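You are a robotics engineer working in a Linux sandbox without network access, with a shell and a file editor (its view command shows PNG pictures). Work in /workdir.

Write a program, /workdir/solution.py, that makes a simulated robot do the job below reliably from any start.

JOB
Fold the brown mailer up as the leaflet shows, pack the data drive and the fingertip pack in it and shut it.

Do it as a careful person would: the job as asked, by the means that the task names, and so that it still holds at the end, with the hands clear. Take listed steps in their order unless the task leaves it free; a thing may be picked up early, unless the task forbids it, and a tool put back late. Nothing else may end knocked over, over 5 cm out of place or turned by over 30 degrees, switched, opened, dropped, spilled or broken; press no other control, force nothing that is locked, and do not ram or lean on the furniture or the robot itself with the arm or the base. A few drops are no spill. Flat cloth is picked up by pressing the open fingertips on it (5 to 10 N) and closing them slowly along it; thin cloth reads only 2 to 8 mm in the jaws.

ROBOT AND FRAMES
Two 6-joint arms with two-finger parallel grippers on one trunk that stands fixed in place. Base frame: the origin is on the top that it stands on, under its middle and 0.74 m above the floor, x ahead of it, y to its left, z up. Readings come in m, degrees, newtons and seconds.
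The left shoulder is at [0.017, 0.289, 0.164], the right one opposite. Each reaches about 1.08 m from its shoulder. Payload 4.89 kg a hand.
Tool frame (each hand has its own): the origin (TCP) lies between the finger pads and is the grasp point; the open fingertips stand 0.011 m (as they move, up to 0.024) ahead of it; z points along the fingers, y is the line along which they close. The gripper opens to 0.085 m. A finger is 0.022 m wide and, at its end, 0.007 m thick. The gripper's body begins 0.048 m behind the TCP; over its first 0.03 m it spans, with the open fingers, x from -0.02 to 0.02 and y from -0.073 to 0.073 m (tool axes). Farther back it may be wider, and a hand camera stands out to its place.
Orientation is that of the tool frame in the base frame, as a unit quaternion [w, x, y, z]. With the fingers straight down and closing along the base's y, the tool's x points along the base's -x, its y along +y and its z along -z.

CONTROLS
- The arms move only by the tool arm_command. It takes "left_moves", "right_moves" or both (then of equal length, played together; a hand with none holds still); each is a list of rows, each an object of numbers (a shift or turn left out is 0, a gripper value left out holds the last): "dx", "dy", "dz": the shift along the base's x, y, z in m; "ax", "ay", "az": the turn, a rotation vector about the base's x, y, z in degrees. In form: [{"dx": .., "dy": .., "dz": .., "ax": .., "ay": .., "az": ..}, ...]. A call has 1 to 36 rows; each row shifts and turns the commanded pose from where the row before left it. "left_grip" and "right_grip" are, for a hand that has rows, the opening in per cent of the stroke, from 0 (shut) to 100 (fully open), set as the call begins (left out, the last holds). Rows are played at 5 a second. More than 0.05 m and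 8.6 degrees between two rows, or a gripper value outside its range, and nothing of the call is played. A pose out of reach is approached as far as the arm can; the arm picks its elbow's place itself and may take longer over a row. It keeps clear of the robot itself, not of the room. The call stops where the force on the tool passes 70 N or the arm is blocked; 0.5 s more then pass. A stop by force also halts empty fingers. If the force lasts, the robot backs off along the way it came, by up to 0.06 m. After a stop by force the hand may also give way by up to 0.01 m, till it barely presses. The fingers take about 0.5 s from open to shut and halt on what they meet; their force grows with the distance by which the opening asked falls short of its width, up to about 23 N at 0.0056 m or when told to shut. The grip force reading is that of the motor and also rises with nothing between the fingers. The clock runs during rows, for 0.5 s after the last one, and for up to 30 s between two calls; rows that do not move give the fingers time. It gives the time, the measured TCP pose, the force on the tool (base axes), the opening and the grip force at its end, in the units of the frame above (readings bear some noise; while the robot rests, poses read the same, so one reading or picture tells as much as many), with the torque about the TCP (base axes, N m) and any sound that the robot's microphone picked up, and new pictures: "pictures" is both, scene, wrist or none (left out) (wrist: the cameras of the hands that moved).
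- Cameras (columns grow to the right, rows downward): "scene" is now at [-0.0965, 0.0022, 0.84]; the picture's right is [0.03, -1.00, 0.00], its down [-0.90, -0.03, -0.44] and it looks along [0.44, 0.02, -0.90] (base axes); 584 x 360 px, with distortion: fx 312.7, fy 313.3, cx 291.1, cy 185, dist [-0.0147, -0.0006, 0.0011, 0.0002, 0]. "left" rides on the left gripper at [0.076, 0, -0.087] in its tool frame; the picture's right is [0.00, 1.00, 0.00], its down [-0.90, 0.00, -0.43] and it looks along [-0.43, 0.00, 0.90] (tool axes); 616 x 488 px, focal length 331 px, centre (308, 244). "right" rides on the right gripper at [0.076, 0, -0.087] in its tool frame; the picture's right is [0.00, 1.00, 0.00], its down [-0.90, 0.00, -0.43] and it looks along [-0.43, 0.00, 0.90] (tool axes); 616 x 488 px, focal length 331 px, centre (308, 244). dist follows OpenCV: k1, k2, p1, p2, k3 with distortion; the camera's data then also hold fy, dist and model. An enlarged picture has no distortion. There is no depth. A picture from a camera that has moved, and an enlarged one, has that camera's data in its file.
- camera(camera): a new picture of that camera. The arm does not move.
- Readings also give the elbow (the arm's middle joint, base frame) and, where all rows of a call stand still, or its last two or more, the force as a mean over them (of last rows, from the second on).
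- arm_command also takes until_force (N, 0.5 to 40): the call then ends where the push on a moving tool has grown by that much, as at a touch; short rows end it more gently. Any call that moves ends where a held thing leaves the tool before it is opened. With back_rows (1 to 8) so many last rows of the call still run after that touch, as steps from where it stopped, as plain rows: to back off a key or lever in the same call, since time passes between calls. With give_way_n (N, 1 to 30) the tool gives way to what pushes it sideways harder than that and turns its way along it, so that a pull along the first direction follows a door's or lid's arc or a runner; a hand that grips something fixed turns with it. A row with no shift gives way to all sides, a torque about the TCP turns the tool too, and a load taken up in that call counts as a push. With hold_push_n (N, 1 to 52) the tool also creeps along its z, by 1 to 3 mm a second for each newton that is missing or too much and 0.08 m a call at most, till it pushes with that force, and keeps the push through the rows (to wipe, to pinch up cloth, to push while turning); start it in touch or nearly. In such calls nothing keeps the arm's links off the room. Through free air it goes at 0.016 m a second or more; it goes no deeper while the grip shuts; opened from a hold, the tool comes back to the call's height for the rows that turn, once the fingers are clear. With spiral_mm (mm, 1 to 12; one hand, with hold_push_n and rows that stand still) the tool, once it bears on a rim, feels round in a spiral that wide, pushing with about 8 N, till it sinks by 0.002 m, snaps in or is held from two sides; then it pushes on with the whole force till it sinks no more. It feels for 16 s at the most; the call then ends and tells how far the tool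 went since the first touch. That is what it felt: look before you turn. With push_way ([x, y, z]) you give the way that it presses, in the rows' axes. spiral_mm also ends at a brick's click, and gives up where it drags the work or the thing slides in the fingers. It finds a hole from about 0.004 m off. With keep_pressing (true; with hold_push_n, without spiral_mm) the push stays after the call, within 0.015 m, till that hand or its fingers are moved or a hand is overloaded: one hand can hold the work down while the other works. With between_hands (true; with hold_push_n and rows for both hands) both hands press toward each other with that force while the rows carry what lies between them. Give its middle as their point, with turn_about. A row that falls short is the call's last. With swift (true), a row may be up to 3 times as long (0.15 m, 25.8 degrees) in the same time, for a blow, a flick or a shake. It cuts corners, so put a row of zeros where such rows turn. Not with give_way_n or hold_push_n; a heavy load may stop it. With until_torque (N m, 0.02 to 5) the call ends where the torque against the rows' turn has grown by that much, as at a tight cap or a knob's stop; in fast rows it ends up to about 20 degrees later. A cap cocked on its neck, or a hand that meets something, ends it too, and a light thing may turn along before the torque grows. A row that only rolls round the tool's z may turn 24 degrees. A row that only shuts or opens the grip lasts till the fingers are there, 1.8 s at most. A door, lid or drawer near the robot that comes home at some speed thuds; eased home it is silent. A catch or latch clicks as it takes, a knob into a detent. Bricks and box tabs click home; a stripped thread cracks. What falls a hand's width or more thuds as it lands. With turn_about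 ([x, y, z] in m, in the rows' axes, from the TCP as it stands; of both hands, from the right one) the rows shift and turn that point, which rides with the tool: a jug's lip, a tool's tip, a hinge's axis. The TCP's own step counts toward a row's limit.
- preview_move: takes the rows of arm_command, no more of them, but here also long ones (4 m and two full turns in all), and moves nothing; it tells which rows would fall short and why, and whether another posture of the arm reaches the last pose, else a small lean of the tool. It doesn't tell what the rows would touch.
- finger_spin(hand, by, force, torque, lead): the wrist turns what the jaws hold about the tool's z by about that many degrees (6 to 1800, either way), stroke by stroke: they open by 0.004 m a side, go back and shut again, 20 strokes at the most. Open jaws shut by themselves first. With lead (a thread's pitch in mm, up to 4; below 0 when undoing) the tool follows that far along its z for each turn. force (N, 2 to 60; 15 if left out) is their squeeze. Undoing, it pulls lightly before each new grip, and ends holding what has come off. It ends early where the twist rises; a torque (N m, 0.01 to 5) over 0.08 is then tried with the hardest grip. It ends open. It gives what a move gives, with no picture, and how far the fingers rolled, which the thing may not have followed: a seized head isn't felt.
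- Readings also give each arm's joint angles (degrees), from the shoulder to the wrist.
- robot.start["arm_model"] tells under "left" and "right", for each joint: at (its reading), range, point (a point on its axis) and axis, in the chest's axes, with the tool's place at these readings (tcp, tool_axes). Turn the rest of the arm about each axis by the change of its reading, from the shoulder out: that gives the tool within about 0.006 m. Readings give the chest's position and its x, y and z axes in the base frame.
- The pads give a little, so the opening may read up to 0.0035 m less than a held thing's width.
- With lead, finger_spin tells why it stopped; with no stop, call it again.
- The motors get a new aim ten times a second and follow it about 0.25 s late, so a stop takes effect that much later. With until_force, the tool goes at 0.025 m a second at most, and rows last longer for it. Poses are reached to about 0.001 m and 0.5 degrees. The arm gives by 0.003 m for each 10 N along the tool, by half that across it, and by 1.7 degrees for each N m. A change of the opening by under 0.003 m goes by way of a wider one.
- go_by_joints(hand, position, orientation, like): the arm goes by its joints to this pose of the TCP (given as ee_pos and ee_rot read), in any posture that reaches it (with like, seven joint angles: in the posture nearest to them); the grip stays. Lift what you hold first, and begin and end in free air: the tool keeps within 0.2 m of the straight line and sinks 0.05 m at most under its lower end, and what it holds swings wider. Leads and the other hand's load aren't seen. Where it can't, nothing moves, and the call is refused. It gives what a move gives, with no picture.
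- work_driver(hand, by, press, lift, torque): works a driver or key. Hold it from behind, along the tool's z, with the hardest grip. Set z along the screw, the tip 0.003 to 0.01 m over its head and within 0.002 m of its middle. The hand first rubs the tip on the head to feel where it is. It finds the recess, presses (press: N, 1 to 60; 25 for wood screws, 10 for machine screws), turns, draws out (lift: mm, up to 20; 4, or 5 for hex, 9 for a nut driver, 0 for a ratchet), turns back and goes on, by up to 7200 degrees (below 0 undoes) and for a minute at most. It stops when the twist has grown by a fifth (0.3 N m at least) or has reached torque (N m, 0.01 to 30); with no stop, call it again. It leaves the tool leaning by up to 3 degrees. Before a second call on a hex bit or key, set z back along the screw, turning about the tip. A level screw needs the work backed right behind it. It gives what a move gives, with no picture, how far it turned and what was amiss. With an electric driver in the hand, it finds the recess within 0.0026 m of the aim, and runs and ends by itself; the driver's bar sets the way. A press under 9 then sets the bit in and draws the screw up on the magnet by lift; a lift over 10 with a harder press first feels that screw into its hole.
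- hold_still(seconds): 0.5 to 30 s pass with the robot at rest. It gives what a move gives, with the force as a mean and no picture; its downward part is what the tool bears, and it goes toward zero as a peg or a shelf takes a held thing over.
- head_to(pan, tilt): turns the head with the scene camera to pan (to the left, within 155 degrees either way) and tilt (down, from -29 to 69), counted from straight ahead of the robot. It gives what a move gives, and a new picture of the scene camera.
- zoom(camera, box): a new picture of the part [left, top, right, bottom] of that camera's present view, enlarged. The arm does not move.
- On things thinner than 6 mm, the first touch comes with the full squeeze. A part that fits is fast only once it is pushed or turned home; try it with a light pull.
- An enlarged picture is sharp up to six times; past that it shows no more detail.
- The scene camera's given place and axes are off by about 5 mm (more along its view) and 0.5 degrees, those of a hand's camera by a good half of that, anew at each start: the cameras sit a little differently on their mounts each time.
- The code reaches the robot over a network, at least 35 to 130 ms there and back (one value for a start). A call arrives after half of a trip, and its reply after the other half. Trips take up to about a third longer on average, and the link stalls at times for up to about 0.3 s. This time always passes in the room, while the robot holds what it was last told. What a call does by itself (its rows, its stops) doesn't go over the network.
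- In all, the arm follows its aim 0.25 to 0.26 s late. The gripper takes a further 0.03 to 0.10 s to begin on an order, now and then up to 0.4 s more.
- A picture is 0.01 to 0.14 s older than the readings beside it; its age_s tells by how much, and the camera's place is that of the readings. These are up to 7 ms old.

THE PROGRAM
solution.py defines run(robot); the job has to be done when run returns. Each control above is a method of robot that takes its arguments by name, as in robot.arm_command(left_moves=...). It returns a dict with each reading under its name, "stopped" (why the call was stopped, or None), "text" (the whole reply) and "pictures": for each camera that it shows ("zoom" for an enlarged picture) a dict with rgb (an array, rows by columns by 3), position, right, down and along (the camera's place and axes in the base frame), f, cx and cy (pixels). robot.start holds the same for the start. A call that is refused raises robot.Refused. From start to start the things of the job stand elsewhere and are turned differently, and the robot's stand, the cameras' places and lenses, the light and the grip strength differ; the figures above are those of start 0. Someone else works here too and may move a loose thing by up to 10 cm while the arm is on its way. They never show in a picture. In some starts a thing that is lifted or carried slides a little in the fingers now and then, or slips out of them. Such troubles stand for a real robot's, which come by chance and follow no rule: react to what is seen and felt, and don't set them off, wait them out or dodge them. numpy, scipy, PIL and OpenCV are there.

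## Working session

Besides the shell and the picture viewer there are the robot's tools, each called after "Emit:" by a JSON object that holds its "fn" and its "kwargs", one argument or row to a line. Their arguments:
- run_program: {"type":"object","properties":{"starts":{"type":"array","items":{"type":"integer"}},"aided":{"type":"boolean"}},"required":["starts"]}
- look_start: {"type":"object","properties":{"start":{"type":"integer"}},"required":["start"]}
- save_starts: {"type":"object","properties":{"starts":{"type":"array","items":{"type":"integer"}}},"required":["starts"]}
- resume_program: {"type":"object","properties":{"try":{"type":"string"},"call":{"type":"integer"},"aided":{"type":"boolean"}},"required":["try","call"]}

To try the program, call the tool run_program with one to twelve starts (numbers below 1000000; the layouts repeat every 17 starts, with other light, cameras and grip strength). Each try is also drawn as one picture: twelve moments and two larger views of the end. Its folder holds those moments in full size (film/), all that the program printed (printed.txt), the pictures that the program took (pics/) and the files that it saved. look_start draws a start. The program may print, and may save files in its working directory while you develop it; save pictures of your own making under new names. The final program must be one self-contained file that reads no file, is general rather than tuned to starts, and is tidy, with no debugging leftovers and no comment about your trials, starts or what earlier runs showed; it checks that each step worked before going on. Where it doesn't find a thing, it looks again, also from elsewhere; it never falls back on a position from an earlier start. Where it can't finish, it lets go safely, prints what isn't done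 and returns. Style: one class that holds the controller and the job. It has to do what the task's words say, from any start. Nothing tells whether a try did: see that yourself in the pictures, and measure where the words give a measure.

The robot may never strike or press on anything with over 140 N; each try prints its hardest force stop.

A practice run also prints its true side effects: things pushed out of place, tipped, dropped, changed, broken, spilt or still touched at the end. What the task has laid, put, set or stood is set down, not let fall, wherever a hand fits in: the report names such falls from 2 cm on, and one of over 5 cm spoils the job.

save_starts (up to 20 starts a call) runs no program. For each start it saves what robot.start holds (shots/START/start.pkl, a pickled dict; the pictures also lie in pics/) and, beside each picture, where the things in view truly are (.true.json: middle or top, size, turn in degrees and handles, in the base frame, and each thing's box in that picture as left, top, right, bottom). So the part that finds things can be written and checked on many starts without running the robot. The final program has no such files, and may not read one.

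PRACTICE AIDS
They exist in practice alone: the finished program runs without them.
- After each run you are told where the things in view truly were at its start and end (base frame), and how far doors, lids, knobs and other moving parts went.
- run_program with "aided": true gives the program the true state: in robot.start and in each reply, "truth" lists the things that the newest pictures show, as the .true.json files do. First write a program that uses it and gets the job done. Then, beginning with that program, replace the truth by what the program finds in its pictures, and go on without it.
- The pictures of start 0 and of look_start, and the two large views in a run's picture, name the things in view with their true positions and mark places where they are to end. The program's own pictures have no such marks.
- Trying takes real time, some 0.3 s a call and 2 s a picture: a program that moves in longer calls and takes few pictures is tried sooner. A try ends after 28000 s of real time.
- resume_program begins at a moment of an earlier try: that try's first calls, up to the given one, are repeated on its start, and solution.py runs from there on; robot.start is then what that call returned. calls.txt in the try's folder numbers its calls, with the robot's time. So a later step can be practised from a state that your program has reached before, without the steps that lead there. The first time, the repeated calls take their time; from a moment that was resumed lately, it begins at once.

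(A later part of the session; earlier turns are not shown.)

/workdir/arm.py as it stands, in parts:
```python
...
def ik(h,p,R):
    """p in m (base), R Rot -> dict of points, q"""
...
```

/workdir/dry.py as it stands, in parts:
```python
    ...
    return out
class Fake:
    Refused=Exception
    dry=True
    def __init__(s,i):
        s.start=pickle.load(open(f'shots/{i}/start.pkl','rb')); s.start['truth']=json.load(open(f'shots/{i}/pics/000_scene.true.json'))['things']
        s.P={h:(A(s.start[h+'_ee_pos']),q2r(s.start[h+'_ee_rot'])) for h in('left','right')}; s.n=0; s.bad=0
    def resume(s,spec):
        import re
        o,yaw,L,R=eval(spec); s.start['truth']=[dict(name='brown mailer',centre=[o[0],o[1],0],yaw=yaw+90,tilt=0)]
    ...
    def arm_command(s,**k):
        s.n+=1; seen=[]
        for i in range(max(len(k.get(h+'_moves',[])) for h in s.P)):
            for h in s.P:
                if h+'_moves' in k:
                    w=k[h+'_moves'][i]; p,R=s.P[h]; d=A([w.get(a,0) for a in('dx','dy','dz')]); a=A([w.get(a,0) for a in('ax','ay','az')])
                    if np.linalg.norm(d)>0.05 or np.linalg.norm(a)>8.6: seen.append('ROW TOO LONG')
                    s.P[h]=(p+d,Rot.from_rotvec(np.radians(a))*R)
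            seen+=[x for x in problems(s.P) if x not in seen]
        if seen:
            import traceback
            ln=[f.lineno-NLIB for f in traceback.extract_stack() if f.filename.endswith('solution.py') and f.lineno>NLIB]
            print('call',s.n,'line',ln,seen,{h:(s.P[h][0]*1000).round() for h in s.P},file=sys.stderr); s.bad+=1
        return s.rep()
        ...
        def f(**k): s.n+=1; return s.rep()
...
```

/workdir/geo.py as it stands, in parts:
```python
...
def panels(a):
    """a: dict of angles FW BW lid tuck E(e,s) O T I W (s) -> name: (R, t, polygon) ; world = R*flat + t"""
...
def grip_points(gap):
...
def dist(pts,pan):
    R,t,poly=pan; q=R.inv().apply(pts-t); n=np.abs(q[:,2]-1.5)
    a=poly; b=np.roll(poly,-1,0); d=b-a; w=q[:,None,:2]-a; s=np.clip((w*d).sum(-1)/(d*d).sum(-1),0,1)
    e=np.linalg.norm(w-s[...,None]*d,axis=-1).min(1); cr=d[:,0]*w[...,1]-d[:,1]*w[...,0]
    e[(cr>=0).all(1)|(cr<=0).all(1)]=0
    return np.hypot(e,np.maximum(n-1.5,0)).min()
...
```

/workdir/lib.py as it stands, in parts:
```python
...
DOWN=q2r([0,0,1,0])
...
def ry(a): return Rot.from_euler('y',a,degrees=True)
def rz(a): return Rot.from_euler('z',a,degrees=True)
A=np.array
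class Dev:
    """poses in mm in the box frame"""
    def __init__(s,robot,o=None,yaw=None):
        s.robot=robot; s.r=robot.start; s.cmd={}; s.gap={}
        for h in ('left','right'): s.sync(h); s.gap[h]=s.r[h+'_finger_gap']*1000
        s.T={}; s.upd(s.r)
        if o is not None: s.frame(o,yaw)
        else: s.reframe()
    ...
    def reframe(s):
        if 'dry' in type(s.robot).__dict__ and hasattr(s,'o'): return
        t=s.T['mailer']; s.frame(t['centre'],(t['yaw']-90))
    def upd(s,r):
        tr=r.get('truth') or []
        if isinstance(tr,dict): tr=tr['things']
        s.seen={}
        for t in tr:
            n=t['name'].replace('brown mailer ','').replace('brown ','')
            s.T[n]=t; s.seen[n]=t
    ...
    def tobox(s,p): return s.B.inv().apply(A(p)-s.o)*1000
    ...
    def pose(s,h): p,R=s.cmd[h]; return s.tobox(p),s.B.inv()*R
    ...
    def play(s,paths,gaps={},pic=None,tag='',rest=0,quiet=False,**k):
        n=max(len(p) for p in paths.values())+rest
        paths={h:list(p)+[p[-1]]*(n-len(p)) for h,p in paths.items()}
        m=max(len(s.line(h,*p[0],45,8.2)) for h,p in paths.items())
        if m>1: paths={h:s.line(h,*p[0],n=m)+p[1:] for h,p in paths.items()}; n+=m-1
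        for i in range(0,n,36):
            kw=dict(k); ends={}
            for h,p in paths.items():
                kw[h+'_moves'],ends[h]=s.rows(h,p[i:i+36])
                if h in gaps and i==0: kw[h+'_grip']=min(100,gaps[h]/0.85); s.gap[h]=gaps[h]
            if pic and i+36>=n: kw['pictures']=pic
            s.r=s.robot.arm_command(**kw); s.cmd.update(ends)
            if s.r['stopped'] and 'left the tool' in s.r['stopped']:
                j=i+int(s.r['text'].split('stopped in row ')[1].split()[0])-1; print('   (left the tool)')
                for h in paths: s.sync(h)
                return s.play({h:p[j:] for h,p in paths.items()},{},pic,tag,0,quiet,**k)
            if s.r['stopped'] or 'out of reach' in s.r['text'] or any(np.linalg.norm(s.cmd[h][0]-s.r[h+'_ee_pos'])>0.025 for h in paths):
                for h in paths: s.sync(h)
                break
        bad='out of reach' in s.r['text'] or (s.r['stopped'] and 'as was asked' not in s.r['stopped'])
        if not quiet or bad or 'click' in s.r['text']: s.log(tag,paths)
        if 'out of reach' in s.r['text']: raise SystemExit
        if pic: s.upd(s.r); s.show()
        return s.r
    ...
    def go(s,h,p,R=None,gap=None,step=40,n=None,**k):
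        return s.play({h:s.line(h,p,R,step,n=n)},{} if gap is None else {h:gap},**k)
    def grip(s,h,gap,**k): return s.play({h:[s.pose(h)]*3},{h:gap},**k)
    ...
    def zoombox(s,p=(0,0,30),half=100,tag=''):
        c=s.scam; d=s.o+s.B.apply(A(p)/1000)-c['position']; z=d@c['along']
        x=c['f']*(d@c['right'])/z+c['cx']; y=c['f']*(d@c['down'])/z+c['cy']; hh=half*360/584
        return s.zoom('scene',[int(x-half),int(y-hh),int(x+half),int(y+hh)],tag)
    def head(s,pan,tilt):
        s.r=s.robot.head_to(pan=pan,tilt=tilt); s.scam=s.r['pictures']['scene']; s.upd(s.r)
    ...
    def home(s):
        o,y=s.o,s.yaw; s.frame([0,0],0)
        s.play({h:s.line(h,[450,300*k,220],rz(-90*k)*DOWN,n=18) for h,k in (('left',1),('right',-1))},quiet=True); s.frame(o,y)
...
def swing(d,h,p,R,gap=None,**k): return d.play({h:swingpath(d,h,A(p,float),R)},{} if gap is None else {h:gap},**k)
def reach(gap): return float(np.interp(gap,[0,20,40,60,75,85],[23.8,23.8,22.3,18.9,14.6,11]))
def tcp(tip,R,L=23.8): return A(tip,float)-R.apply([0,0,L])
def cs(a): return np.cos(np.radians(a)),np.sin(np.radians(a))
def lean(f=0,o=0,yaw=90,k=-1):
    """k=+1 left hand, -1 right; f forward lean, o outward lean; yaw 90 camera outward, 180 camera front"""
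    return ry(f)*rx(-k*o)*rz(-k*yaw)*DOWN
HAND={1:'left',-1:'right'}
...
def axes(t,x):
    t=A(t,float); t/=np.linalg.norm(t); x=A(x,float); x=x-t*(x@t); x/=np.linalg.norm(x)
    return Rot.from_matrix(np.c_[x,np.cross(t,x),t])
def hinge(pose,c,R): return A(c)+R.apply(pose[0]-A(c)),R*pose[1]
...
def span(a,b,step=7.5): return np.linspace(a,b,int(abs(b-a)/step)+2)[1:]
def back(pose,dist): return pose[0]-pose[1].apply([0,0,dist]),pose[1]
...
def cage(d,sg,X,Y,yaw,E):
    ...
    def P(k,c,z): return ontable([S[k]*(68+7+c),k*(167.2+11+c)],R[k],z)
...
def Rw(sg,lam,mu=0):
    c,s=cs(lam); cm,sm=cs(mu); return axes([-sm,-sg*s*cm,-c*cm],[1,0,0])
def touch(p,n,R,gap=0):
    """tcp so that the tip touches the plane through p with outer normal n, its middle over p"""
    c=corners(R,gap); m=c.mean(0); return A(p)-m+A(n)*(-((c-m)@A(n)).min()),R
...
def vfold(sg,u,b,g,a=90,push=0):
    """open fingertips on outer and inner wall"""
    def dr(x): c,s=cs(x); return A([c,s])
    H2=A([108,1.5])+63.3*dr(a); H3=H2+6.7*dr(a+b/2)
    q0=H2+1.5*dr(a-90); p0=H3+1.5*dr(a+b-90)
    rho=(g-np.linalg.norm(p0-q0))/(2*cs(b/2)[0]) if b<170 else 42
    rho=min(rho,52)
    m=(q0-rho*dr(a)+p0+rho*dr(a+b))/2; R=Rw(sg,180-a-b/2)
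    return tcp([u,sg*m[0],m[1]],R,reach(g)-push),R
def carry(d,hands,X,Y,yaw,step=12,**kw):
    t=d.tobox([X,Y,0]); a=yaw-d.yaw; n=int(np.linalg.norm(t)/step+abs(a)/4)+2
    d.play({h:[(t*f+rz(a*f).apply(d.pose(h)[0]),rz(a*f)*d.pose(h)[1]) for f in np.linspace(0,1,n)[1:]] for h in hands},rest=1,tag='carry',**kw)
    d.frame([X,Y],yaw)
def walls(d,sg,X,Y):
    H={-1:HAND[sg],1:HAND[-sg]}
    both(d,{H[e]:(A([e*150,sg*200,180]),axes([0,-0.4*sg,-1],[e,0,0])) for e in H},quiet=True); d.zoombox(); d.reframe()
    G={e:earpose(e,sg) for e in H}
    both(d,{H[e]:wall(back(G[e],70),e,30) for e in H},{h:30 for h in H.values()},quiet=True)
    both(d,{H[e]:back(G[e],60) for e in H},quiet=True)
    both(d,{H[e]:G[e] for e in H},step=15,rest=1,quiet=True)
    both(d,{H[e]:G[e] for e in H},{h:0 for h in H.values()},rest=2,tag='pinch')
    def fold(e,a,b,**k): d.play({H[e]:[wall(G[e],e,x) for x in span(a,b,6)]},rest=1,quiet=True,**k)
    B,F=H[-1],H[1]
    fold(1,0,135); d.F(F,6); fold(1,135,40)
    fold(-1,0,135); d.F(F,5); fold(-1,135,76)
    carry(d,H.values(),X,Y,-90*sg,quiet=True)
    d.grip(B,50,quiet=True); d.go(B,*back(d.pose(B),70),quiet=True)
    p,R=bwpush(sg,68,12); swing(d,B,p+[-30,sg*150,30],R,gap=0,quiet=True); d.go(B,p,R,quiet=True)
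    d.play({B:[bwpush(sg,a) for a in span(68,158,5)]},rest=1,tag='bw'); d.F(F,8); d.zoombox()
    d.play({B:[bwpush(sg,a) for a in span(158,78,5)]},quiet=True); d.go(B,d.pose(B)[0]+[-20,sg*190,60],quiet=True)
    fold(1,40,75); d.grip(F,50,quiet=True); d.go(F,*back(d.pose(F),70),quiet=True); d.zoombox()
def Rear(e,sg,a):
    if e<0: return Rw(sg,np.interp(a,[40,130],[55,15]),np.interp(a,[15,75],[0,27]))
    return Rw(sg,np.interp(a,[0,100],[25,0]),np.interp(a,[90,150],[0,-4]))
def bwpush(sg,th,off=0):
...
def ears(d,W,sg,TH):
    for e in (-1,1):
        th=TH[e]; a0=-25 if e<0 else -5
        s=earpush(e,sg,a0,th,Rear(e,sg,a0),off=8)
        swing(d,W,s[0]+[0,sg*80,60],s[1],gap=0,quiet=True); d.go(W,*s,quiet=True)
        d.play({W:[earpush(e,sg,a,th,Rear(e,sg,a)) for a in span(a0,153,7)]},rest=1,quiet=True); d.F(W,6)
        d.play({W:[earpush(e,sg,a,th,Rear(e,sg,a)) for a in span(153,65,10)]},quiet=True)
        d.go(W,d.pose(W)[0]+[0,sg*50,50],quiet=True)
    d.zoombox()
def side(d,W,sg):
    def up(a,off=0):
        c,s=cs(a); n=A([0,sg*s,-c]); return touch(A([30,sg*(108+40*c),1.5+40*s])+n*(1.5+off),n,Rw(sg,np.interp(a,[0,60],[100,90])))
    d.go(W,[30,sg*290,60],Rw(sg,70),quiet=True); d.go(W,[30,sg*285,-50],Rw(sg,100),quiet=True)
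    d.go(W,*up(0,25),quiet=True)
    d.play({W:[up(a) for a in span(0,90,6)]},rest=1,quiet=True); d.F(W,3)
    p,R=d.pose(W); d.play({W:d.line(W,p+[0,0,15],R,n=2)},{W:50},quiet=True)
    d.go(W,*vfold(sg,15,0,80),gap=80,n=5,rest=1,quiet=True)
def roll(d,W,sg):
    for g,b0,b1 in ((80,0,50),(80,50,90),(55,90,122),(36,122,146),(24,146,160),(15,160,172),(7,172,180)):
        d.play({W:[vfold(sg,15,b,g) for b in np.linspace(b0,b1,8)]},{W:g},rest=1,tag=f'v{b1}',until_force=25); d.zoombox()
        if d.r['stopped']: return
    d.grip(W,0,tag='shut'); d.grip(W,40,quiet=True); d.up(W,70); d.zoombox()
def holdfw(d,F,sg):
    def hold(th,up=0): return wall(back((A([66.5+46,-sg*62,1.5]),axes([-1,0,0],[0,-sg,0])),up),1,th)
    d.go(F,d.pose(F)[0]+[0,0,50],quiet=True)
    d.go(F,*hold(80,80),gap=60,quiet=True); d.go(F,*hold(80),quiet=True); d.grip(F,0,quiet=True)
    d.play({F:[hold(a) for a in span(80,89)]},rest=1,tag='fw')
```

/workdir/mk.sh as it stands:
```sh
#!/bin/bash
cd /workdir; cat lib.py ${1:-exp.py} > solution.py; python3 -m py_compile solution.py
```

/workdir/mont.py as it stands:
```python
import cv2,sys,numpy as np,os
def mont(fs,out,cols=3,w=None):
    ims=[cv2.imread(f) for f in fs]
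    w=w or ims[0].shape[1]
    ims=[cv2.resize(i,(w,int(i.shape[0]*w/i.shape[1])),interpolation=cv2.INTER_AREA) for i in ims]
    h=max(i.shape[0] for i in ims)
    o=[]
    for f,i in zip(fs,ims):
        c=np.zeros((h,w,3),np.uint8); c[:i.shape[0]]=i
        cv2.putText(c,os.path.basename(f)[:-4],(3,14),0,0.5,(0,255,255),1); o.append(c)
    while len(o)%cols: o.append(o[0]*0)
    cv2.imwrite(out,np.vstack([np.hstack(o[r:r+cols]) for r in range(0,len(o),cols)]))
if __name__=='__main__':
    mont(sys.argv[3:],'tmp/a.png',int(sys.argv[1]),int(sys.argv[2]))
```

View /workdir/runs/026_start11/film.png

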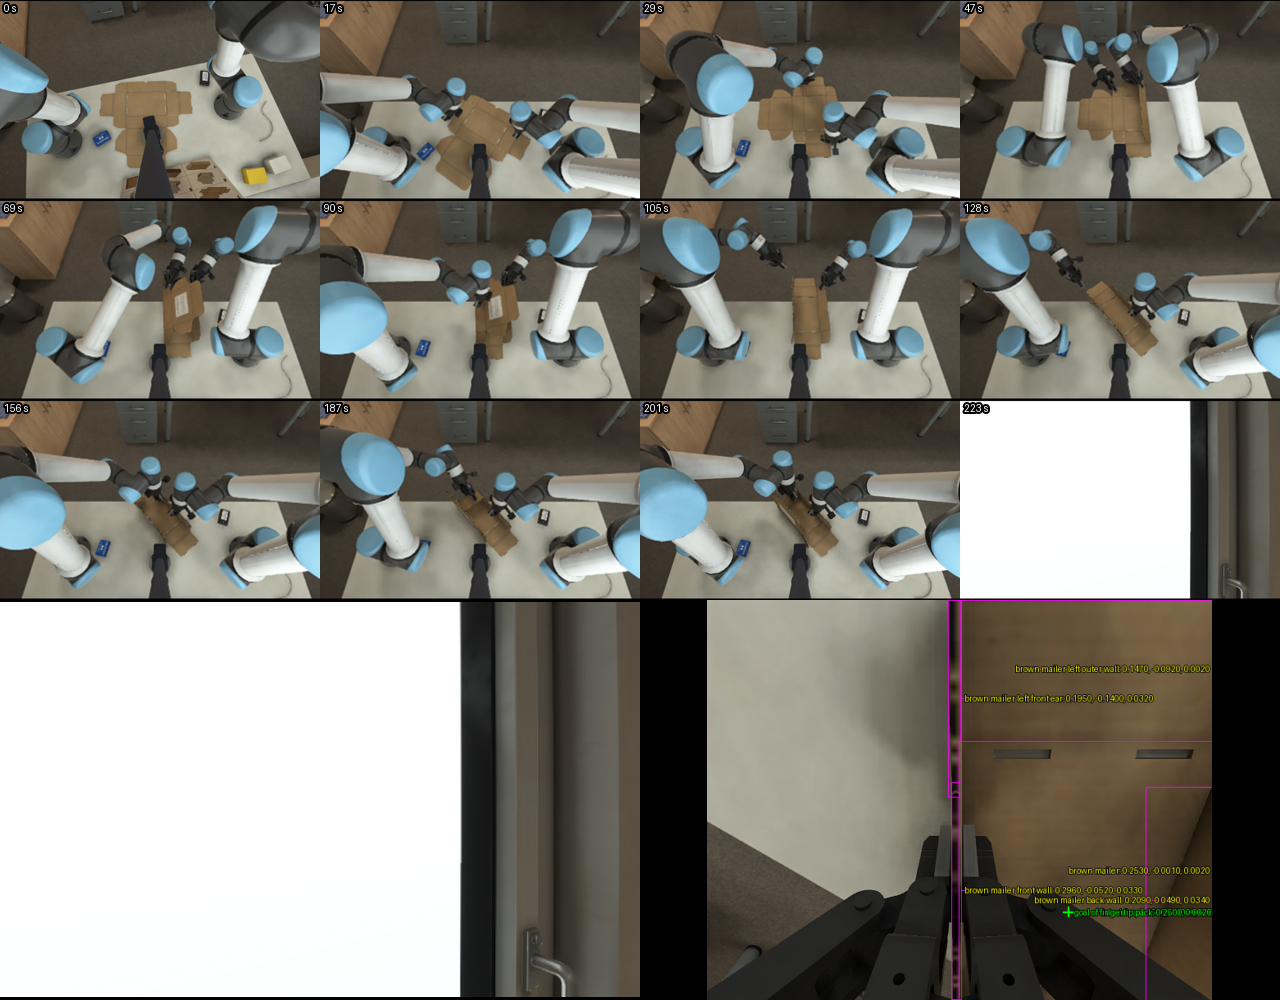

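```bash
cd /workdir
python3 - <<'E'
s=open('dry.py').read()
s=s.replace("class Fake:","""import geo
def card(d,P):
    out=[]
    if not getattr(d,'card',None): return out
    pa=geo.panels(d.card)
    for h in P:
        r=ik(h,*P[h])
        if r is None: continue
        pts={n:(d.tobox(np.linspace(c[0],c[1],12)),c[2]*1000) for n,c in r[1].items() if n in('fore','w1','w2','w3','up','el')}
        for part,g in geo.grip_points(d.gap[h]).items():
            if part in('body','box','cam','link'): pts[part]=(d.tobox(P[h][0]+P[h][1].apply(g/1000)),0)
        for n,(w,rad) in pts.items():
            for m,pn in pa.items():
                if m in d.skip: continue
                x=geo.dist(w,pn)-rad
                if x<(15 if rad else 1.5 if n=='link' else 6): out.append((f'{h} {n}/{m}',x))
    return out
class Fake:""")
s=s.replace("s.n+=1; seen=[]","s.n+=1; seen=[]; near={}")
s=s.replace("        if seen:\n","""            for n,x in card(s.dev,s.P): near[n]=min(x,near.get(n,99))
        seen+=[f'{n}:{x:.0f}' for n,x in near.items()]
        if seen:
""")
s=s.replace("ln=[f.lineno-NLIB for f in traceback.extract_stack() if f.filename.endswith('solution.py') and f.lineno>NLIB]","ln=[f'{f.name}:{f.lineno}' for f in traceback.extract_stack() if f.filename.endswith('solution.py') and f.name not in('play','go','both','swing','grip')][-2:]")
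open('dry.py','w').write(s)
s=open('lib.py').read()
s=s.replace("s.robot=robot; s.r=robot.start;","s.robot=robot; s.card={}; s.skip=(); s.r=robot.start;")
s=s.replace("        s.T={}; s.upd(s.r)","        if 'dry' in type(robot).__dict__: robot.dev=s\n        s.T={}; s.upd(s.r)")
s=s.replace("rho=min(rho,52)\n    m=(q0-rho*dr(a)+p0+rho*dr(a+b))/2; R=Rw(sg,180-a-b/2)","rho=min(rho,52)\n    m=(q0-rho*dr(a)+p0+rho*dr(a+b))/2; R=Rw(sg,180-a-b/2,np.interp(b,[40,130],[0,20]))")
s=s.replace("if b<170 else 42","if b<170 else 48")
a=s.index('def roll(d'); b=s.index('def holdfw')
s=s[:a]+'''def roll(d,W,sg):
    for g,b0,b1 in ((80,0,90),(55,90,122),(38,122,146),(27,146,160),(18,160,170)):
        d.play({W:[vfold(sg,np.interp(b,[40,130],[15,0]),b,g) for b in span(b0,b1,7)]},{W:g},rest=1,tag=f'v{b1}')
    R=Rw(sg,0,20); d.go(W,tcp([0,sg*104.3,16],R),R,gap=0,n=4,rest=3,tag='lock'); d.zoombox()
    d.grip(W,40,quiet=True); d.go(W,*back(d.pose(W),90),quiet=True); d.go(W,d.pose(W)[0]+[30,sg*60,80],quiet=True); d.zoombox()
def letgo(d,h,dist=80,gap=50): d.grip(h,gap,quiet=True); d.go(h,*back(d.pose(h),dist),quiet=True)
def park(d,h):
    k=1 if h=='left' else -1; swing(d,h,d.tobox([0.42,0.3*k,0.26]),d.B.inv()*rz(-90*k)*DOWN,quiet=True)
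def tuckpose(sg,v=-55,deep=66,tau=0,phi=0):
    """pinch on the tuck flap; camera toward -sg*v"""
    R=axes([0,0,-1],[0,-sg,0]); p=(tcp([-66.5,sg*v,252.3-deep],R),R)
    return hinge(hinge(p,[-66.5,0,195.3],ry(tau)),[-66.5,0,64.7],ry(phi))
def wingpush(sg,a,off=0,r=42,z=145):
    c,s=cs(a); n=A([-c,sg*s,0]); R=Rw(sg,np.interp(a,[40,130],[45,25]),np.interp(a,[15,120],[0,30]))
    return touch(A([-66.5+r*s,sg*(97.2+r*c),z])+n*(1.5+off),n,R)
def wing(d,sg,top=160):
    W,F=HAND[sg],HAND[-sg]
    swing(d,F,*back(tuckpose(sg),90),gap=70,quiet=True); d.go(F,*tuckpose(sg),quiet=True); d.grip(F,0,tag='tuck')
    d.skip=(('W',sg),)
    s=wingpush(sg,-5,12); swing(d,W,s[0]+[0,sg*70,30],s[1],gap=0,quiet=True); d.go(W,*s,quiet=True)
    d.play({W:[wingpush(sg,a) for a in span(-5,top,8)]},rest=1,tag='wing'); d.F(W,6); d.zoombox((-60,0,130))
    d.play({W:[wingpush(sg,a) for a in span(top,70,12)]},quiet=True); d.go(W,d.pose(W)[0]+[0,sg*70,50],quiet=True)
    d.card['W',sg]=92; d.skip=(); d.zoombox((-60,0,130))
def vlid(sg,phi,tau,g,v=0):
    def dr(x): c,s=cs(x); return A([s,0,c])
    H=A([-66.5,v,64.7])+130.6*dr(phi); a=H+1.5*dr(phi-90); b=H+1.5*dr(phi+tau-90)
    rho=(g-np.linalg.norm(a-b))/(2*cs(tau/2)[0]); R=axes(dr(phi+tau/2+90),[0,-sg,0])
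    return tcp((a-rho*dr(phi)+b+rho*dr(phi+tau))/2,R,reach(g)),R
'''+s[b:]
s=s.replace("    fold(1,40,75); d.grip","    d.card.update(BW=82); d.skip=('base','FW',('E',1,1),('E',1,-1))\n    fold(1,40,75); d.grip")
s=s.replace("def holdfw(d,F,sg):","def holdfw(d,F,sg,a=80):")
s=s.replace("""    d.go(F,d.pose(F)[0]+[0,0,50],quiet=True)
    d.go(F,*hold(80,80),gap=60,quiet=True); d.go(F,*hold(80),quiet=True); d.grip(F,0,quiet=True)
    d.play({F:[hold(a) for a in span(80,89)]},rest=1,tag='fw')""","""    d.go(F,d.pose(F)[0]+[0,0,50],quiet=True)
    swing(d,F,*hold(a,80),gap=60,quiet=True); d.go(F,*hold(a),quiet=True); d.grip(F,0,quiet=True)
    d.play({F:[hold(x) for x in span(a,89)]},rest=1,tag='fw'); d.card['FW']=89; d.skip=()""")
s=s.replace("        th=TH[e]; a0=-25","        d.skip=(('E',e,sg),); d.card['E',e,sg]=90; th=TH[e]; a0=-25")
s=s.replace("def side(d,W,sg):\n","def side(d,W,sg):\n    d.skip=(('O',sg),('T',sg),('I',sg)); d.card.update({k:90 for k in d.skip})\n")
open('lib.py','w').write(s)
E
cat > exp.py <<'E'
def run(robot):
    d=Dev(robot); d.head(0,63); d.home(); sg=1
    cage(d,sg,0.275,-sg*0.09,-90*sg,0.338); walls(d,sg,0.265,-sg*0.03); d.reframe()
    W=HAND[sg]; F=HAND[-sg]
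    holdfw(d,F,sg)
    carry(d,[F],0.255,0,-50*sg,quiet=True); d.zoombox()
    ears(d,W,sg,{1:89,-1:82})
    side(d,W,sg); roll(d,W,sg); d.card['BW']=90; d.skip=()
    park(d,W); carry(d,[F],0.255,0.03,0,quiet=True); letgo(d,F); park(d,F); d.zoombox(); d.reframe()
    sg=-1; W,F=F,W
    holdfw(d,F,sg,88); carry(d,[F],0.255,0,-50*sg,quiet=True); d.zoombox()
    ears(d,W,sg,{1:89,-1:90})
    side(d,W,sg); roll(d,W,sg); d.skip=()
    park(d,W); carry(d,[F],0.26,0,0,quiet=True); letgo(d,F); park(d,F); d.zoombox(); d.reframe()
    wing(d,-1); letgo(d,'left',90); d.go('left',d.pose('left')[0]+[0,120,0]); wing(d,1)
E
./mk.sh; time python3 dry.py 11
```

```text
start 11 calls 163 bad 78call 47 line ['run:277', 'carry:193'] ['right link/FW:0'] {'left': array([503.,  95., 123.]), 'right': array([251., -91.,  47.])}
call 49 line ['run:278', 'ears:225'] ['right link/FW:1'] {'left': array([388., 210., 105.]), 'right': array([251., -91.,  47.])}
call 50 line ['run:278', 'ears:225'] ['right link/FW:1'] {'left': array([366., 232., 102.]), 'right': array([251., -91.,  47.])}
call 51 line ['run:278', 'ears:225'] ['right link/FW:1'] {'left': array([304., 181.,  42.]), 'right': array([251., -91.,  47.])}
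call 52 line ['run:278', 'ears:226'] ['right link/FW:1'] {'left': array([295.,  74.,  58.]), 'right': array([251., -91.,  47.])}
call 54 line ['run:278', 'ears:227'] ['right link/FW:1'] {'left': array([351., 119.,  54.]), 'right': array([251., -91.,  47.])}
call 55 line ['run:278', 'ears:228'] ['right link/FW:1'] {'left': array([389., 151., 104.]), 'right': array([251., -91.,  47.])}
call 56 line ['run:278', 'ears:225'] ['right link/FW:1'] {'left': array([494.,  81., 115.]), 'right': array([251., -91.,  47.])}
call 57 line ['run:278', 'ears:225'] ['right link/FW:1'] {'left': array([433.,  30.,  55.]), 'right': array([251., -91.,  47.])}
call 58 line ['run:278', 'ears:226'] ['right link/FW:1', 'left w2/tuck:3', 'left w1/tuck:5'] {'left': array([333.,  22.,  58.]), 'right': array([251., -91.,  47.])}
call 60 line ['run:278', 'ears:227'] ['left w1/tuck:6', 'left w2/tuck:3', 'right link/FW:1'] {'left': array([383.,  62.,  58.]), 'right': array([251., -91.,  47.])}
call 61 line ['run:278', 'ears:228'] ['right link/FW:1'] {'left': array([421.,  94., 108.]), 'right': array([251., -91.,  47.])}
call 63 line ['run:279', 'side:234'] ['right link/FW:1'] {'left': array([496., 163.,  60.]), 'right': array([251., -91.,  47.])}
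call 64 line ['run:279', 'side:234'] ['right link/FW:1'] {'left': array([493., 160., -50.]), 'right': array([251., -91.,  47.])}
call 65 line ['run:279', 'side:235'] ['right link/FW:1'] {'left': array([406.,  87., -36.]), 'right': array([251., -91.,  47.])}
call 66 line ['run:279', 'side:236'] ['right link/FW:1'] {'left': array([376.,  63.,  42.]), 'right': array([251., -91.,  47.])}
call 68 line ['run:279', 'side:237'] ['right link/FW:1'] {'left': array([376.,  63.,  56.]), 'right': array([251., -91.,  47.])}
call 69 line ['run:279', 'side:238'] ['right link/FW:1'] {'left': array([358.,  67.,  68.]), 'right': array([251., -91.,  47.])}
call 70 line ['run:279', 'roll:241'] ['right link/FW:1'] {'left': array([330.,  51.,  52.]), 'right': array([251., -91.,  47.])}
call 71 line ['run:279', 'roll:241'] ['right link/FW:1'] {'left': array([332.,  55.,  47.]), 'right': array([251., -91.,  47.])}
call 72 line ['run:279', 'roll:241'] ['right link/FW:1'] {'left': array([335.,  57.,  42.]), 'right': array([251., -91.,  47.])}
call 73 line ['run:279', 'roll:241'] ['right link/FW:1'] {'left': array([337.,  58.,  39.]), 'right': array([251., -91.,  47.])}
call 74 line ['run:279', 'roll:241'] ['right link/FW:1'] {'left': array([339.,  60.,  40.]), 'right': array([251., -91.,  47.])}
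call 75 line ['run:279', 'roll:242'] ["left link/('E', 1, 1):0", 'right link/FW:1'] {'left': array([340.,  61.,  38.]), 'right': array([251., -91.,  47.])}
call 77 line ['run:279', 'roll:243'] ['right link/FW:1'] {'left': array([340.,  61.,  38.]), 'right': array([251., -91.,  47.])}
call 78 line ['run:279', 'roll:243'] ['right link/FW:1'] {'left': array([360.,  37., 123.]), 'right': array([251., -91.,  47.])}
call 79 line ['run:279', 'roll:243'] ['right link/FW:1'] {'left': array([425.,  53., 203.]), 'right': array([251., -91.,  47.])}
call 81 line ['run:280', 'park:246'] ['right link/FW:1'] {'left': array([421., 238., 246.]), 'right': array([251., -91.,  47.])}
call 82 line ['run:280', 'park:246'] ['right link/FW:1'] {'left': array([420., 300., 260.]), 'right': array([251., -91.,  47.])}
call 83 line ['run:280', 'carry:193'] ['right link/FW:0'] {'left': array([420., 300., 260.]), 'right': array([322., -32.,  47.])}
call 91 line ['run:282', 'holdfw:270'] ['left link/FW:0'] {'left': array([323.,  92.,  47.]), 'right': array([ 420., -300.,  260.])}
call 92 line ['run:282', 'holdfw:271'] ['left link/FW:1'] {'left': array([322.,  92.,  47.]), 'right': array([ 420., -300.,  260.])}
call 93 line ['run:282', 'carry:193'] ['left link/FW:0', 'left w2/tuck:9', "left cam/('W', 1):0", 'left cam/lid:0'] {'left': array([251.,  91.,  47.]), 'right': array([ 420., -300.,  260.])}
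call 95 line ['run:283', 'ears:225'] ['left link/FW:1'] {'left': array([251.,  91.,  47.]), 'right': array([ 377., -242.,  135.])}
call 96 line ['run:283', 'ears:225'] ['left link/FW:1'] {'left': array([251.,  91.,  47.]), 'right': array([ 368., -230.,  107.])}
call 97 line ['run:283', 'ears:225'] ['left link/FW:1'] {'left': array([251.,  91.,  47.]), 'right': array([ 306., -178.,   47.])}
call 98 line ['run:283', 'ears:226'] ['left link/FW:1'] {'left': array([251.,  91.,  47.]), 'right': array([299., -70.,  54.])}
call 100 line ['run:283', 'ears:227'] ['left link/FW:1'] {'left': array([251.,  91.,  47.]), 'right': array([ 354., -115.,   49.])}
call 101 line ['run:283', 'ears:228'] ['left link/FW:1'] {'left': array([251.,  91.,  47.]), 'right': array([ 392., -148.,   99.])}
call 102 line ['run:283', 'ears:225'] ['left link/FW:1'] {'left': array([251.,  91.,  47.]), 'right': array([494., -81., 115.])}
call 103 line ['run:283', 'ears:225'] ['left link/FW:1'] {'left': array([251.,  91.,  47.]), 'right': array([433., -30.,  55.])}
call 104 line ['run:283', 'ears:226'] ['left link/FW:1', 'right w2/tuck:1', 'right w1/tuck:3'] {'left': array([251.,  91.,  47.]), 'right': array([333., -22.,  58.])}
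call 106 line ['run:283', 'ears:227'] ['left link/FW:1', 'right w1/tuck:5', 'right w2/tuck:2'] {'left': array([251.,  91.,  47.]), 'right': array([383., -62.,  58.])}
call 107 line ['run:283', 'ears:228'] ['left link/FW:1'] {'left': array([251.,  91.,  47.]), 'right': array([421., -94., 108.])}
call 109 line ['run:284', 'side:234'] ['left link/FW:1'] {'left': array([251.,  91.,  47.]), 'right': array([ 496., -163.,   60.])}
call 110 line ['run:284', 'side:234'] ['left link/FW:1'] {'left': array([251.,  91.,  47.]), 'right': array([ 493., -160.,  -50.])}
call 111 line ['run:284', 'side:235'] ['left link/FW:1'] {'left': array([251.,  91.,  47.]), 'right': array([406., -87., -36.])}
call 112 line ['run:284', 'side:236'] ['left link/FW:1'] {'left': array([251.,  91.,  47.]), 'right': array([376., -63.,  42.])}
call 114 line ['run:284', 'side:237'] ['left link/FW:1'] {'left': array([251.,  91.,  47.]), 'right': array([376., -63.,  56.])}
call 115 line ['run:284', 'side:238'] ['left link/FW:1'] {'left': array([251.,  91.,  47.]), 'right': array([358., -67.,  68.])}
call 116 line ['run:284', 'roll:241'] ['left link/FW:1'] {'left': array([251.,  91.,  47.]), 'right': array([330., -51.,  52.])}
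call 117 line ['run:284', 'roll:241'] ['left link/FW:1'] {'left': array([251.,  91.,  47.]), 'right': array([332., -55.,  47.])}
call 118 line ['run:284', 'roll:241'] ['left link/FW:1'] {'left': array([251.,  91.,  47.]), 'right': array([335., -57.,  42.])}
call 119 line ['run:284', 'roll:241'] ['left link/FW:1'] {'left': array([251.,  91.,  47.]), 'right': array([337., -58.,  39.])}
call 120 line ['run:284', 'roll:241'] ['left link/FW:1'] {'left': array([251.,  91.,  47.]), 'right': array([339., -60.,  40.])}
call 121 line ['run:284', 'roll:242'] ['left link/FW:1', "right link/('E', 1, -1):0"] {'left': array([251.,  91.,  47.]), 'right': array([340., -61.,  38.])}
call 123 line ['run:284', 'roll:243'] ['left link/FW:1'] {'left': array([251.,  91.,  47.]), 'right': array([340., -61.,  38.])}
call 124 line ['run:284', 'roll:243'] ['left link/FW:1'] {'left': array([251.,  91.,  47.]), 'right': array([360., -37., 123.])}
call 125 line ['run:284', 'roll:243'] ['left link/FW:1'] {'left': array([251.,  91.,  47.]), 'right': array([425., -53., 203.])}
call 127 line ['run:285', 'park:246'] ['left link/FW:1'] {'left': array([251.,  91.,  47.]), 'right': array([ 421., -238.,  246.])}
call 128 line ['run:285', 'park:246'] ['left link/FW:1'] {'left': array([251.,  91.,  47.]), 'right': array([ 420., -300.,  260.])}
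call 129 line ['run:285', 'carry:193'] ['left link/FW:0'] {'left': array([327.,  62.,  47.]), 'right': array([ 420., -300.,  260.])}
call 136 line ['run:286', 'wing:256'] ['left link/tuck:1'] {'left': array([194.,  55., 210.]), 'right': array([ 420., -300.,  260.])}
call 137 line ['run:286', 'wing:258'] ['left link/tuck:1'] {'left': array([194.,  55., 210.]), 'right': array([ 325., -272.,  235.])}
call 138 line ['run:286', 'wing:258'] ["right own ('sh', 'knuck')", 'left link/tuck:1'] {'left': array([194.,  55., 210.]), 'right': array([ 231., -243.,  209.])}
call 139 line ['run:286', 'wing:258'] ["right own ('sh', 'knuck')", "right own ('sh', 'grip')", 'right mast el', 'right unreachable', 'left link/tuck:1'] {'left': array([194.,  55., 210.]), 'right': array([ 165., -224.,  192.])}
call 140 line ['run:286', 'wing:258'] ['right unreachable', "right own ('sh', 'knuck')", 'left link/tuck:1'] {'left': array([194.,  55., 210.]), 'right': array([ 165., -154.,  162.])}
call 141 line ['run:286', 'wing:259'] ["right own ('sh', 'knuck')", 'right q7', 'left link/tuck:1'] {'left': array([194.,  55., 210.]), 'right': array([231., -70., 164.])}
call 144 line ['run:286', 'wing:260'] ['right q7', 'left link/tuck:1'] {'left': array([194.,  55., 210.]), 'right': array([ 235., -137.,  163.])}
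call 145 line ['run:286', 'wing:260'] ['left link/tuck:1'] {'left': array([194.,  55., 210.]), 'right': array([ 235., -207.,  213.])}
call 153 line ['run:286', 'wing:256'] ['right link/tuck:1'] {'left': array([194., 175., 300.]), 'right': array([194., -55., 210.])}
call 154 line ['run:286', 'wing:258'] ['right link/tuck:1'] {'left': array([183., 193., 259.]), 'right': array([194., -55., 210.])}
call 155 line ['run:286', 'wing:258'] ['left unreachable', 'right link/tuck:1'] {'left': array([172., 212., 218.]), 'right': array([194., -55., 210.])}
call 156 line ['run:286', 'wing:258'] ['left unreachable', 'right link/tuck:1'] {'left': array([165., 224., 192.]), 'right': array([194., -55., 210.])}
call 157 line ['run:286', 'wing:258'] ['left unreachable', "left own ('sh', 'knuck')", 'right link/tuck:1'] {'left': array([165., 154., 162.]), 'right': array([194., -55., 210.])}
call 158 line ['run:286', 'wing:259'] ["left own ('sh', 'knuck')", 'left q7', 'right link/tuck:1'] {'left': array([231.,  70., 164.]), 'right': array([194., -55., 210.])}
call 161 line ['run:286', 'wing:260'] ['left q7', 'right link/tuck:1'] {'left': array([235., 137., 163.]), 'right': array([194., -55., 210.])}
call 162 line ['run:286', 'wing:260'] ['right link/tuck:1'] {'left': array([235., 207., 213.]), 'right': array([194., -55., 210.])}

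real	1m4.316s
user	1m3.170s
sys	0m0.294s
```

```bash
cd /workdir; python3 - <<'E'
s=open('dry.py').read()
s=s.replace("if x<(15 if rad else 1.5 if n=='link' else 6)","if x<(15 if rad else 6) and not (n=='link' and d.gap[h]<20 and m in('FW','tuck'))")
s=s.replace("            for n,x in card(s.dev,s.P): near","            if i%2==0 and sys._getframe(2).f_code.co_name!='carry':\n              for n,x in card(s.dev,s.P): near")
s=s.replace("        if seen:\n","        seen=[x for x in seen if x not in s.last]; s.last=s.last[-6:]+seen\n        if seen:\n")
s=s.replace("s.n=0; s.bad=0","s.n=0; s.bad=0; s.last=[]")
s=s.replace("{h:(s.P[h][0]*1000).round() for h in s.P}","[(s.P[h][0]*1000).round().astype(int).tolist() for h in s.P]")
open('dry.py','w').write(s)
s=open('lib.py').read()
s=s.replace("return Rw(sg,np.interp(a,[0,100],[25,0]),np.interp(a,[90,150],[0,-4]))","return Rw(sg,np.interp(a,[0,100],[25,20]),np.interp(a,[90,150],[0,-2]))")
s=s.replace("R=Rw(sg,np.interp(a,[40,130],[45,25]),np.interp(a,[15,120],[0,30]))","R=lean(np.interp(a,[15,130],[0,32]),np.interp(a,[30,130],[0,15]),90,sg)")
s=s.replace("swing(d,W,s[0]+[0,sg*70,30],s[1],gap=0,quiet=True); d.go(W,*s,quiet=True)\n    d.play({W:[wingpush","swing(d,W,s[0]+[30,sg*20,110],s[1],gap=0,quiet=True); d.go(W,s[0]+[0,0,70],quiet=True); d.go(W,*s,quiet=True)\n    d.play({W:[wingpush")
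s=s.replace("d.go(W,d.pose(W)[0]+[0,sg*70,50],quiet=True)\n    d.card['W'","d.go(W,d.pose(W)[0]+[20,sg*20,90],quiet=True)\n    d.card['W'")
open('lib.py','w').write(s)
s=open('exp.py').read()
s=s.replace("d.go('left',d.pose('left')[0]+[0,120,0])","park(d,'left')").replace("0.26,0,0,","0.275,0,0,")
open('exp.py','w').write(s)
E
./mk.sh; time python3 dry.py 11
```

```text
start 11 calls 160 bad 6call 75 line ['run:279', 'roll:242'] ["left link/('E', 1, 1):0"] [[340, 61, 38], [251, -91, 47]]
call 121 line ['run:284', 'roll:242'] ["right link/('E', 1, -1):0"] [[251, 91, 47], [340, -61, 38]]
call 135 line ['run:286', 'wing:256'] ['left link/tuck:6'] [[209, 55, 210], [420, -300, 260]]
call 140 line ['run:286', 'wing:259'] ['right box/tuck:3'] [[209, 55, 210], [244, -67, 164]]
call 150 line ['run:286', 'wing:256'] ['right link/tuck:6'] [[420, 300, 260], [209, -55, 210]]
call 155 line ['run:286', 'wing:259'] ['left box/tuck:3'] [[244, 67, 164], [209, -55, 210]]

real	0m26.569s
user	0m26.124s
sys	0m0.378s
```

```bash
cd /workdir; sed -i 's/R=lean(np.interp(a,\[15,130\],\[0,32\])/R=lean(np.interp(a,[15,115],[0,34])/' lib.py; sed -i "s/rest=1,tag=f'v{b1}')/rest=1,quiet=True)/" lib.py
cat >> exp.py <<'E'
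    d.head(150,0)
E
./mk.sh
```

```text
(no output)
```

Emit:
{"fn": "run_program", "kwargs": {
  "starts": [11],
  "aided": true
}}

```text
start 11: the program ran to its end; ended at 397 s after 165 calls; force stops 0; side effects: lab mailer flap is still touched; picture: runs/027_start11/film.png
truly, at the start (base frame, m): brown mailer middle [0.17, -0.001, 0.002], turned 79.0 degrees; data drive middle [0.241, -0.348, 0.008], turned 160.0 degrees; brown mailer inside top [0.166, 0.0, 0.003], turned 79.0 degrees; fingertip pack middle [0.04, 0.245, 0.01], turned 109.0 degrees
truly, at the end (base frame, m): brown mailer middle [0.273, 0.001, 0.002], turned 90.0 degrees; brown mailer inside top [0.269, 0.001, 0.003], turned 90.0 degrees; fingertip pack middle [0.073, 0.282, 0.01], turned 167.0 degrees; brown mailer tuck flap middle [0.189, 0.0, 0.188], turned to 105.2 degrees (shut 90.0, open 0.0); brown mailer lid middle [0.176, 0.0, 0.126], turned to 2.4 degrees (shut 90.0, open 0.0); brown mailer left lid wing middle [0.176, -0.12, 0.127], turned to 0.1 degrees (shut 90.0, open 0.0); brown mailer right lid wing middle [0.174, 0.121, 0.127], turned to 0.0 degrees (shut 90.0, open 0.0); brown mailer left inner wall middle [0.274, -0.12, 0.072], turned to 64.6 degrees (shut 90.0, open 0.0); brown mailer left back ear middle [0.228, -0.109, 0.038], turned to 81.4 degrees (shut 90.0, open 0.0); brown mailer right inner wall middle [0.272, 0.124, 0.073], turned to 68.0 degrees (shut 90.0, open 0.0); brown mailer back wall middle [0.198, 0.0, 0.032], turned to 74.8 degrees (shut 90.0, open 0.0); brown mailer left wall top middle [0.274, -0.147, 0.054], turned to 35.6 degrees (shut 90.0, open 0.0); brown mailer right wall top middle [0.272, 0.15, 0.054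], turned to 29.5 degrees (shut 90.0, open 0.0); brown mailer left outer wall middle [0.274, -0.127, 0.026], turned to 50.9 degrees (shut 90.0, open 0.0); brown mailer left front ear middle [0.319, -0.104, 0.038], turned to 89.5 degrees (shut 90.0, open 0.0); brown mailer right back ear middle [0.227, 0.107, 0.039], turned to 85.9 degrees (shut 90.0, open 0.0)
truly, parts that move: brown mailer right front ear turns from 90 (shut) to 0 (open) degrees: -0 at the start, -4.3 to 151 on the way, 88.3 at the end; brown mailer left front ear turns from 90 (shut) to 0 (open) degrees: -0 at the start, -0 to 153.2 on the way, 89.5 at the end; brown mailer right inner wall turns from 90 (shut) to 0 (open) degrees: 0 at the start, 0 to 121.2 on the way, 68 at the end; brown mailer right wall top turns from 90 (shut) to 0 (open) degrees: 0 at the start, -0.1 to 58.3 on the way, 29.5 at the end; brown mailer right outer wall turns from 90 (shut) to 0 (open) degrees: 0 at the start, -3 to 90.4 on the way, 50.4 at the end; brown mailer left inner wall turns from 90 (shut) to 0 (open) degrees: 0 at the start, 0 to 115.1 on the way, 64.6 at the end; brown mailer front wall turns from 90 (shut) to 0 (open) degrees: 0 at the start, -0.3 to 134.4 on the way, 75.7 at the end; brown mailer left wall top turns from 90 (shut) to 0 (open) degrees: 0 at the start, 0 to 66.9 on the way, 35.6 at the end
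   T  [box [-3. -4.  2.] yaw 1 tilt 0] ROW=-2
42s pinch: L[-113.9  152.5    0.3] err[-1.4 -1.5 -1.2] F[0.1 0.5 1. ] g3.5 R[112.1 152.3   0.7] err[-0.4 -1.7 -0.8] F[-0.3  0.5 -0.7] g2.9 
90s bw: L[-28.1  37.1  55.7] err[-5.6 -2.9  5.8] F[-20.1  -3.3  19.5] g0.0 
   T  BW=149 FW=41 LBE=-33 [box [12. -4.  2.] yaw 4 tilt 0] RBE=-33 RFE=-2 ROW=-2
   T  BW=85 FW=74 [box [ 8. -5.  2.] yaw 5 tilt 0] RBE=-15 RFE=-1 ROW=-2
118s fw: R[ 66.4 -63.7  47.1] err[-0.9 -1.7 -0.4] F[ 0.6 -0.2  0.3] g2.7 
   T  BW=81 FW=88 LBE=-15 [box [-2.2  0.5  2. ] yaw 0 tilt 0] RFE=-1
   T  BW=75 FW=88 LBE=-15 [box [-2.9  1.2  2. ] yaw 0 tilt 0] RBE=86 RFE=89
   (left the tool)
197s lock: L[  8.7 105.7  44. ] err[0.6 1.4 5.6] F[-2.5  4.  18.3] g9.1 
   T  BW=82 FW=89 LBE=-15 [box [-3.6  0.4  2. ] yaw 1 tilt 0] RBE=90 RFE=90 RIW=121 ROW=90 RWT=58
   T  BW=82 FW=89 LBE=-15 [box [-3.6  0.4  2. ] yaw 0 tilt 0] RFE=89 RIW=69 RWT=30
   T  FW=76 [box [-3.  3.  2.] yaw 0 tilt 0] RBE=86 RFE=88 RIW=68 ROW=51 RWT=30
230s fw: L[67.4 59.5 48.3] err[ 0.1 -2.5  0.8] F[-0.7 -1.4  0.3] g2.8 
   T  BW=79 FW=89 [box [-2.7  1.7  2. ] yaw 0 tilt 0] RBE=86 RFE=88 RIW=68 ROW=51 RWT=30
   T  FW=89 LBE=82 LFE=90 [box [-2.7  1.7  2. ] yaw 0 tilt 0] RBE=86 RFE=88 RIW=68 ROW=51 RWT=30
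   (left the tool)
   (left the tool)
   (left the tool)
312s lock: R[   8.2 -104.6   39.6] err[ 0.  -0.3  1.2] F[0.4 4.4 2.6] g9.3 
   T  FW=89 LBE=90 LFE=90 LIW=115 LOW=90 LWT=65 [box [-2.8  0.2  2. ] yaw 0 tilt 0] RBE=86 RFE=88 RIW=68 ROW=51 RWT=30
   T  BW=83 FW=89 LFE=90 LIW=65 LWT=36 [box [-2.7  1.7  2. ] yaw 0 tilt 0] RBE=86 RFE=88 RIW=68 ROW=51 RWT=30
   T  LBE=82 LFE=90 LIW=65 LOW=51 LWT=36 [box [0. 0. 2.] yaw 0 tilt 0] RBE=86 RFE=88 RIW=68 ROW=51 RWT=30
343s tuck: L[-66.2  51.5 210.5] err[ 0.3 -3.5  0.4] aerr1.0 F[0.2 1.1 2.2] g0.1 
352s wing: R[-29.7 -64.4 164.6] err[1.  2.6 0.5] F[-0.1 -0.9  0.5] g0.0 
   T  BW=73 FW=76 LBE=82 LFE=90 LIW=65 LOW=51 LWT=36 lid=3 [box [0. 0. 7.] yaw 0 tilt 5] RIW=68 TF=100
   T  BW=72 LIW=65 LWT=36 [box [0. 0. 2.] yaw 0 tilt 0] RBE=86 RFE=88 RIW=68 ROW=50 RWT=30 TF=59
374s tuck: R[-64.8 -52.5 212.2] err[1.7 2.5 2.1] F[-1.4 -0.2  2.7] g0.0 
383s wing: L[-30.5  62.8 164.3] err[ 0.2 -4.2  0.2] F[ 0.7  0.4 -0.4] g0.0 
   T  BW=75 FW=76 LIW=65 lid=2 [box [-2.  1.  2.] yaw 0 tilt 0] RBE=86 RFE=88 RIW=68 ROW=50 RWT=30 TF=105
   T  BW=75 LBE=81 LFE=90 LIW=65 LOW=51 LWT=36 lid=2 [box [-2.  1.  2.] yaw 0 tilt 0] RIW=68 RWT=30 TF=105
```

```bash
cd /workdir; sed -n '50,82p' runs/027_start11/calls.txt | tr '\n' ';' | sed 's/arm_command/ac/g'; python3 mont.py 3 584 $(ls runs/027_start11/pics/*zoom*.png | sed -n '5,7p;11,12p;14p')
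```

```text
50 131.9 s ac;51 133.1 s ac;52 139.2 s ac;53 145.8 s hold_still;54 148.2 s ac;55 149.3 s ac;56 151.7 s ac;57 153.0 s ac;58 158.5 s ac;59 165.1 s hold_still;60 167.6 s ac;61 168.6 s ac;62 168.8 s zoom;63 170.8 s ac;64 172.3 s ac;65 173.5 s ac;66 177.6 s ac;67 181.2 s hold_still;68 182.3 s ac;69 184.2 s ac;70 187.7 s ac;71 189.5 s ac;72 190.4 s ac;73 192.0 s ac;74 193.4 s ac;75 194.7 s ac;76 197.1 s ac;77 197.3 s zoom;78 199.4 s ac;79 200.7 s ac;80 201.9 s ac;81 202.1 s zoom;82 209.9 s ac;
```

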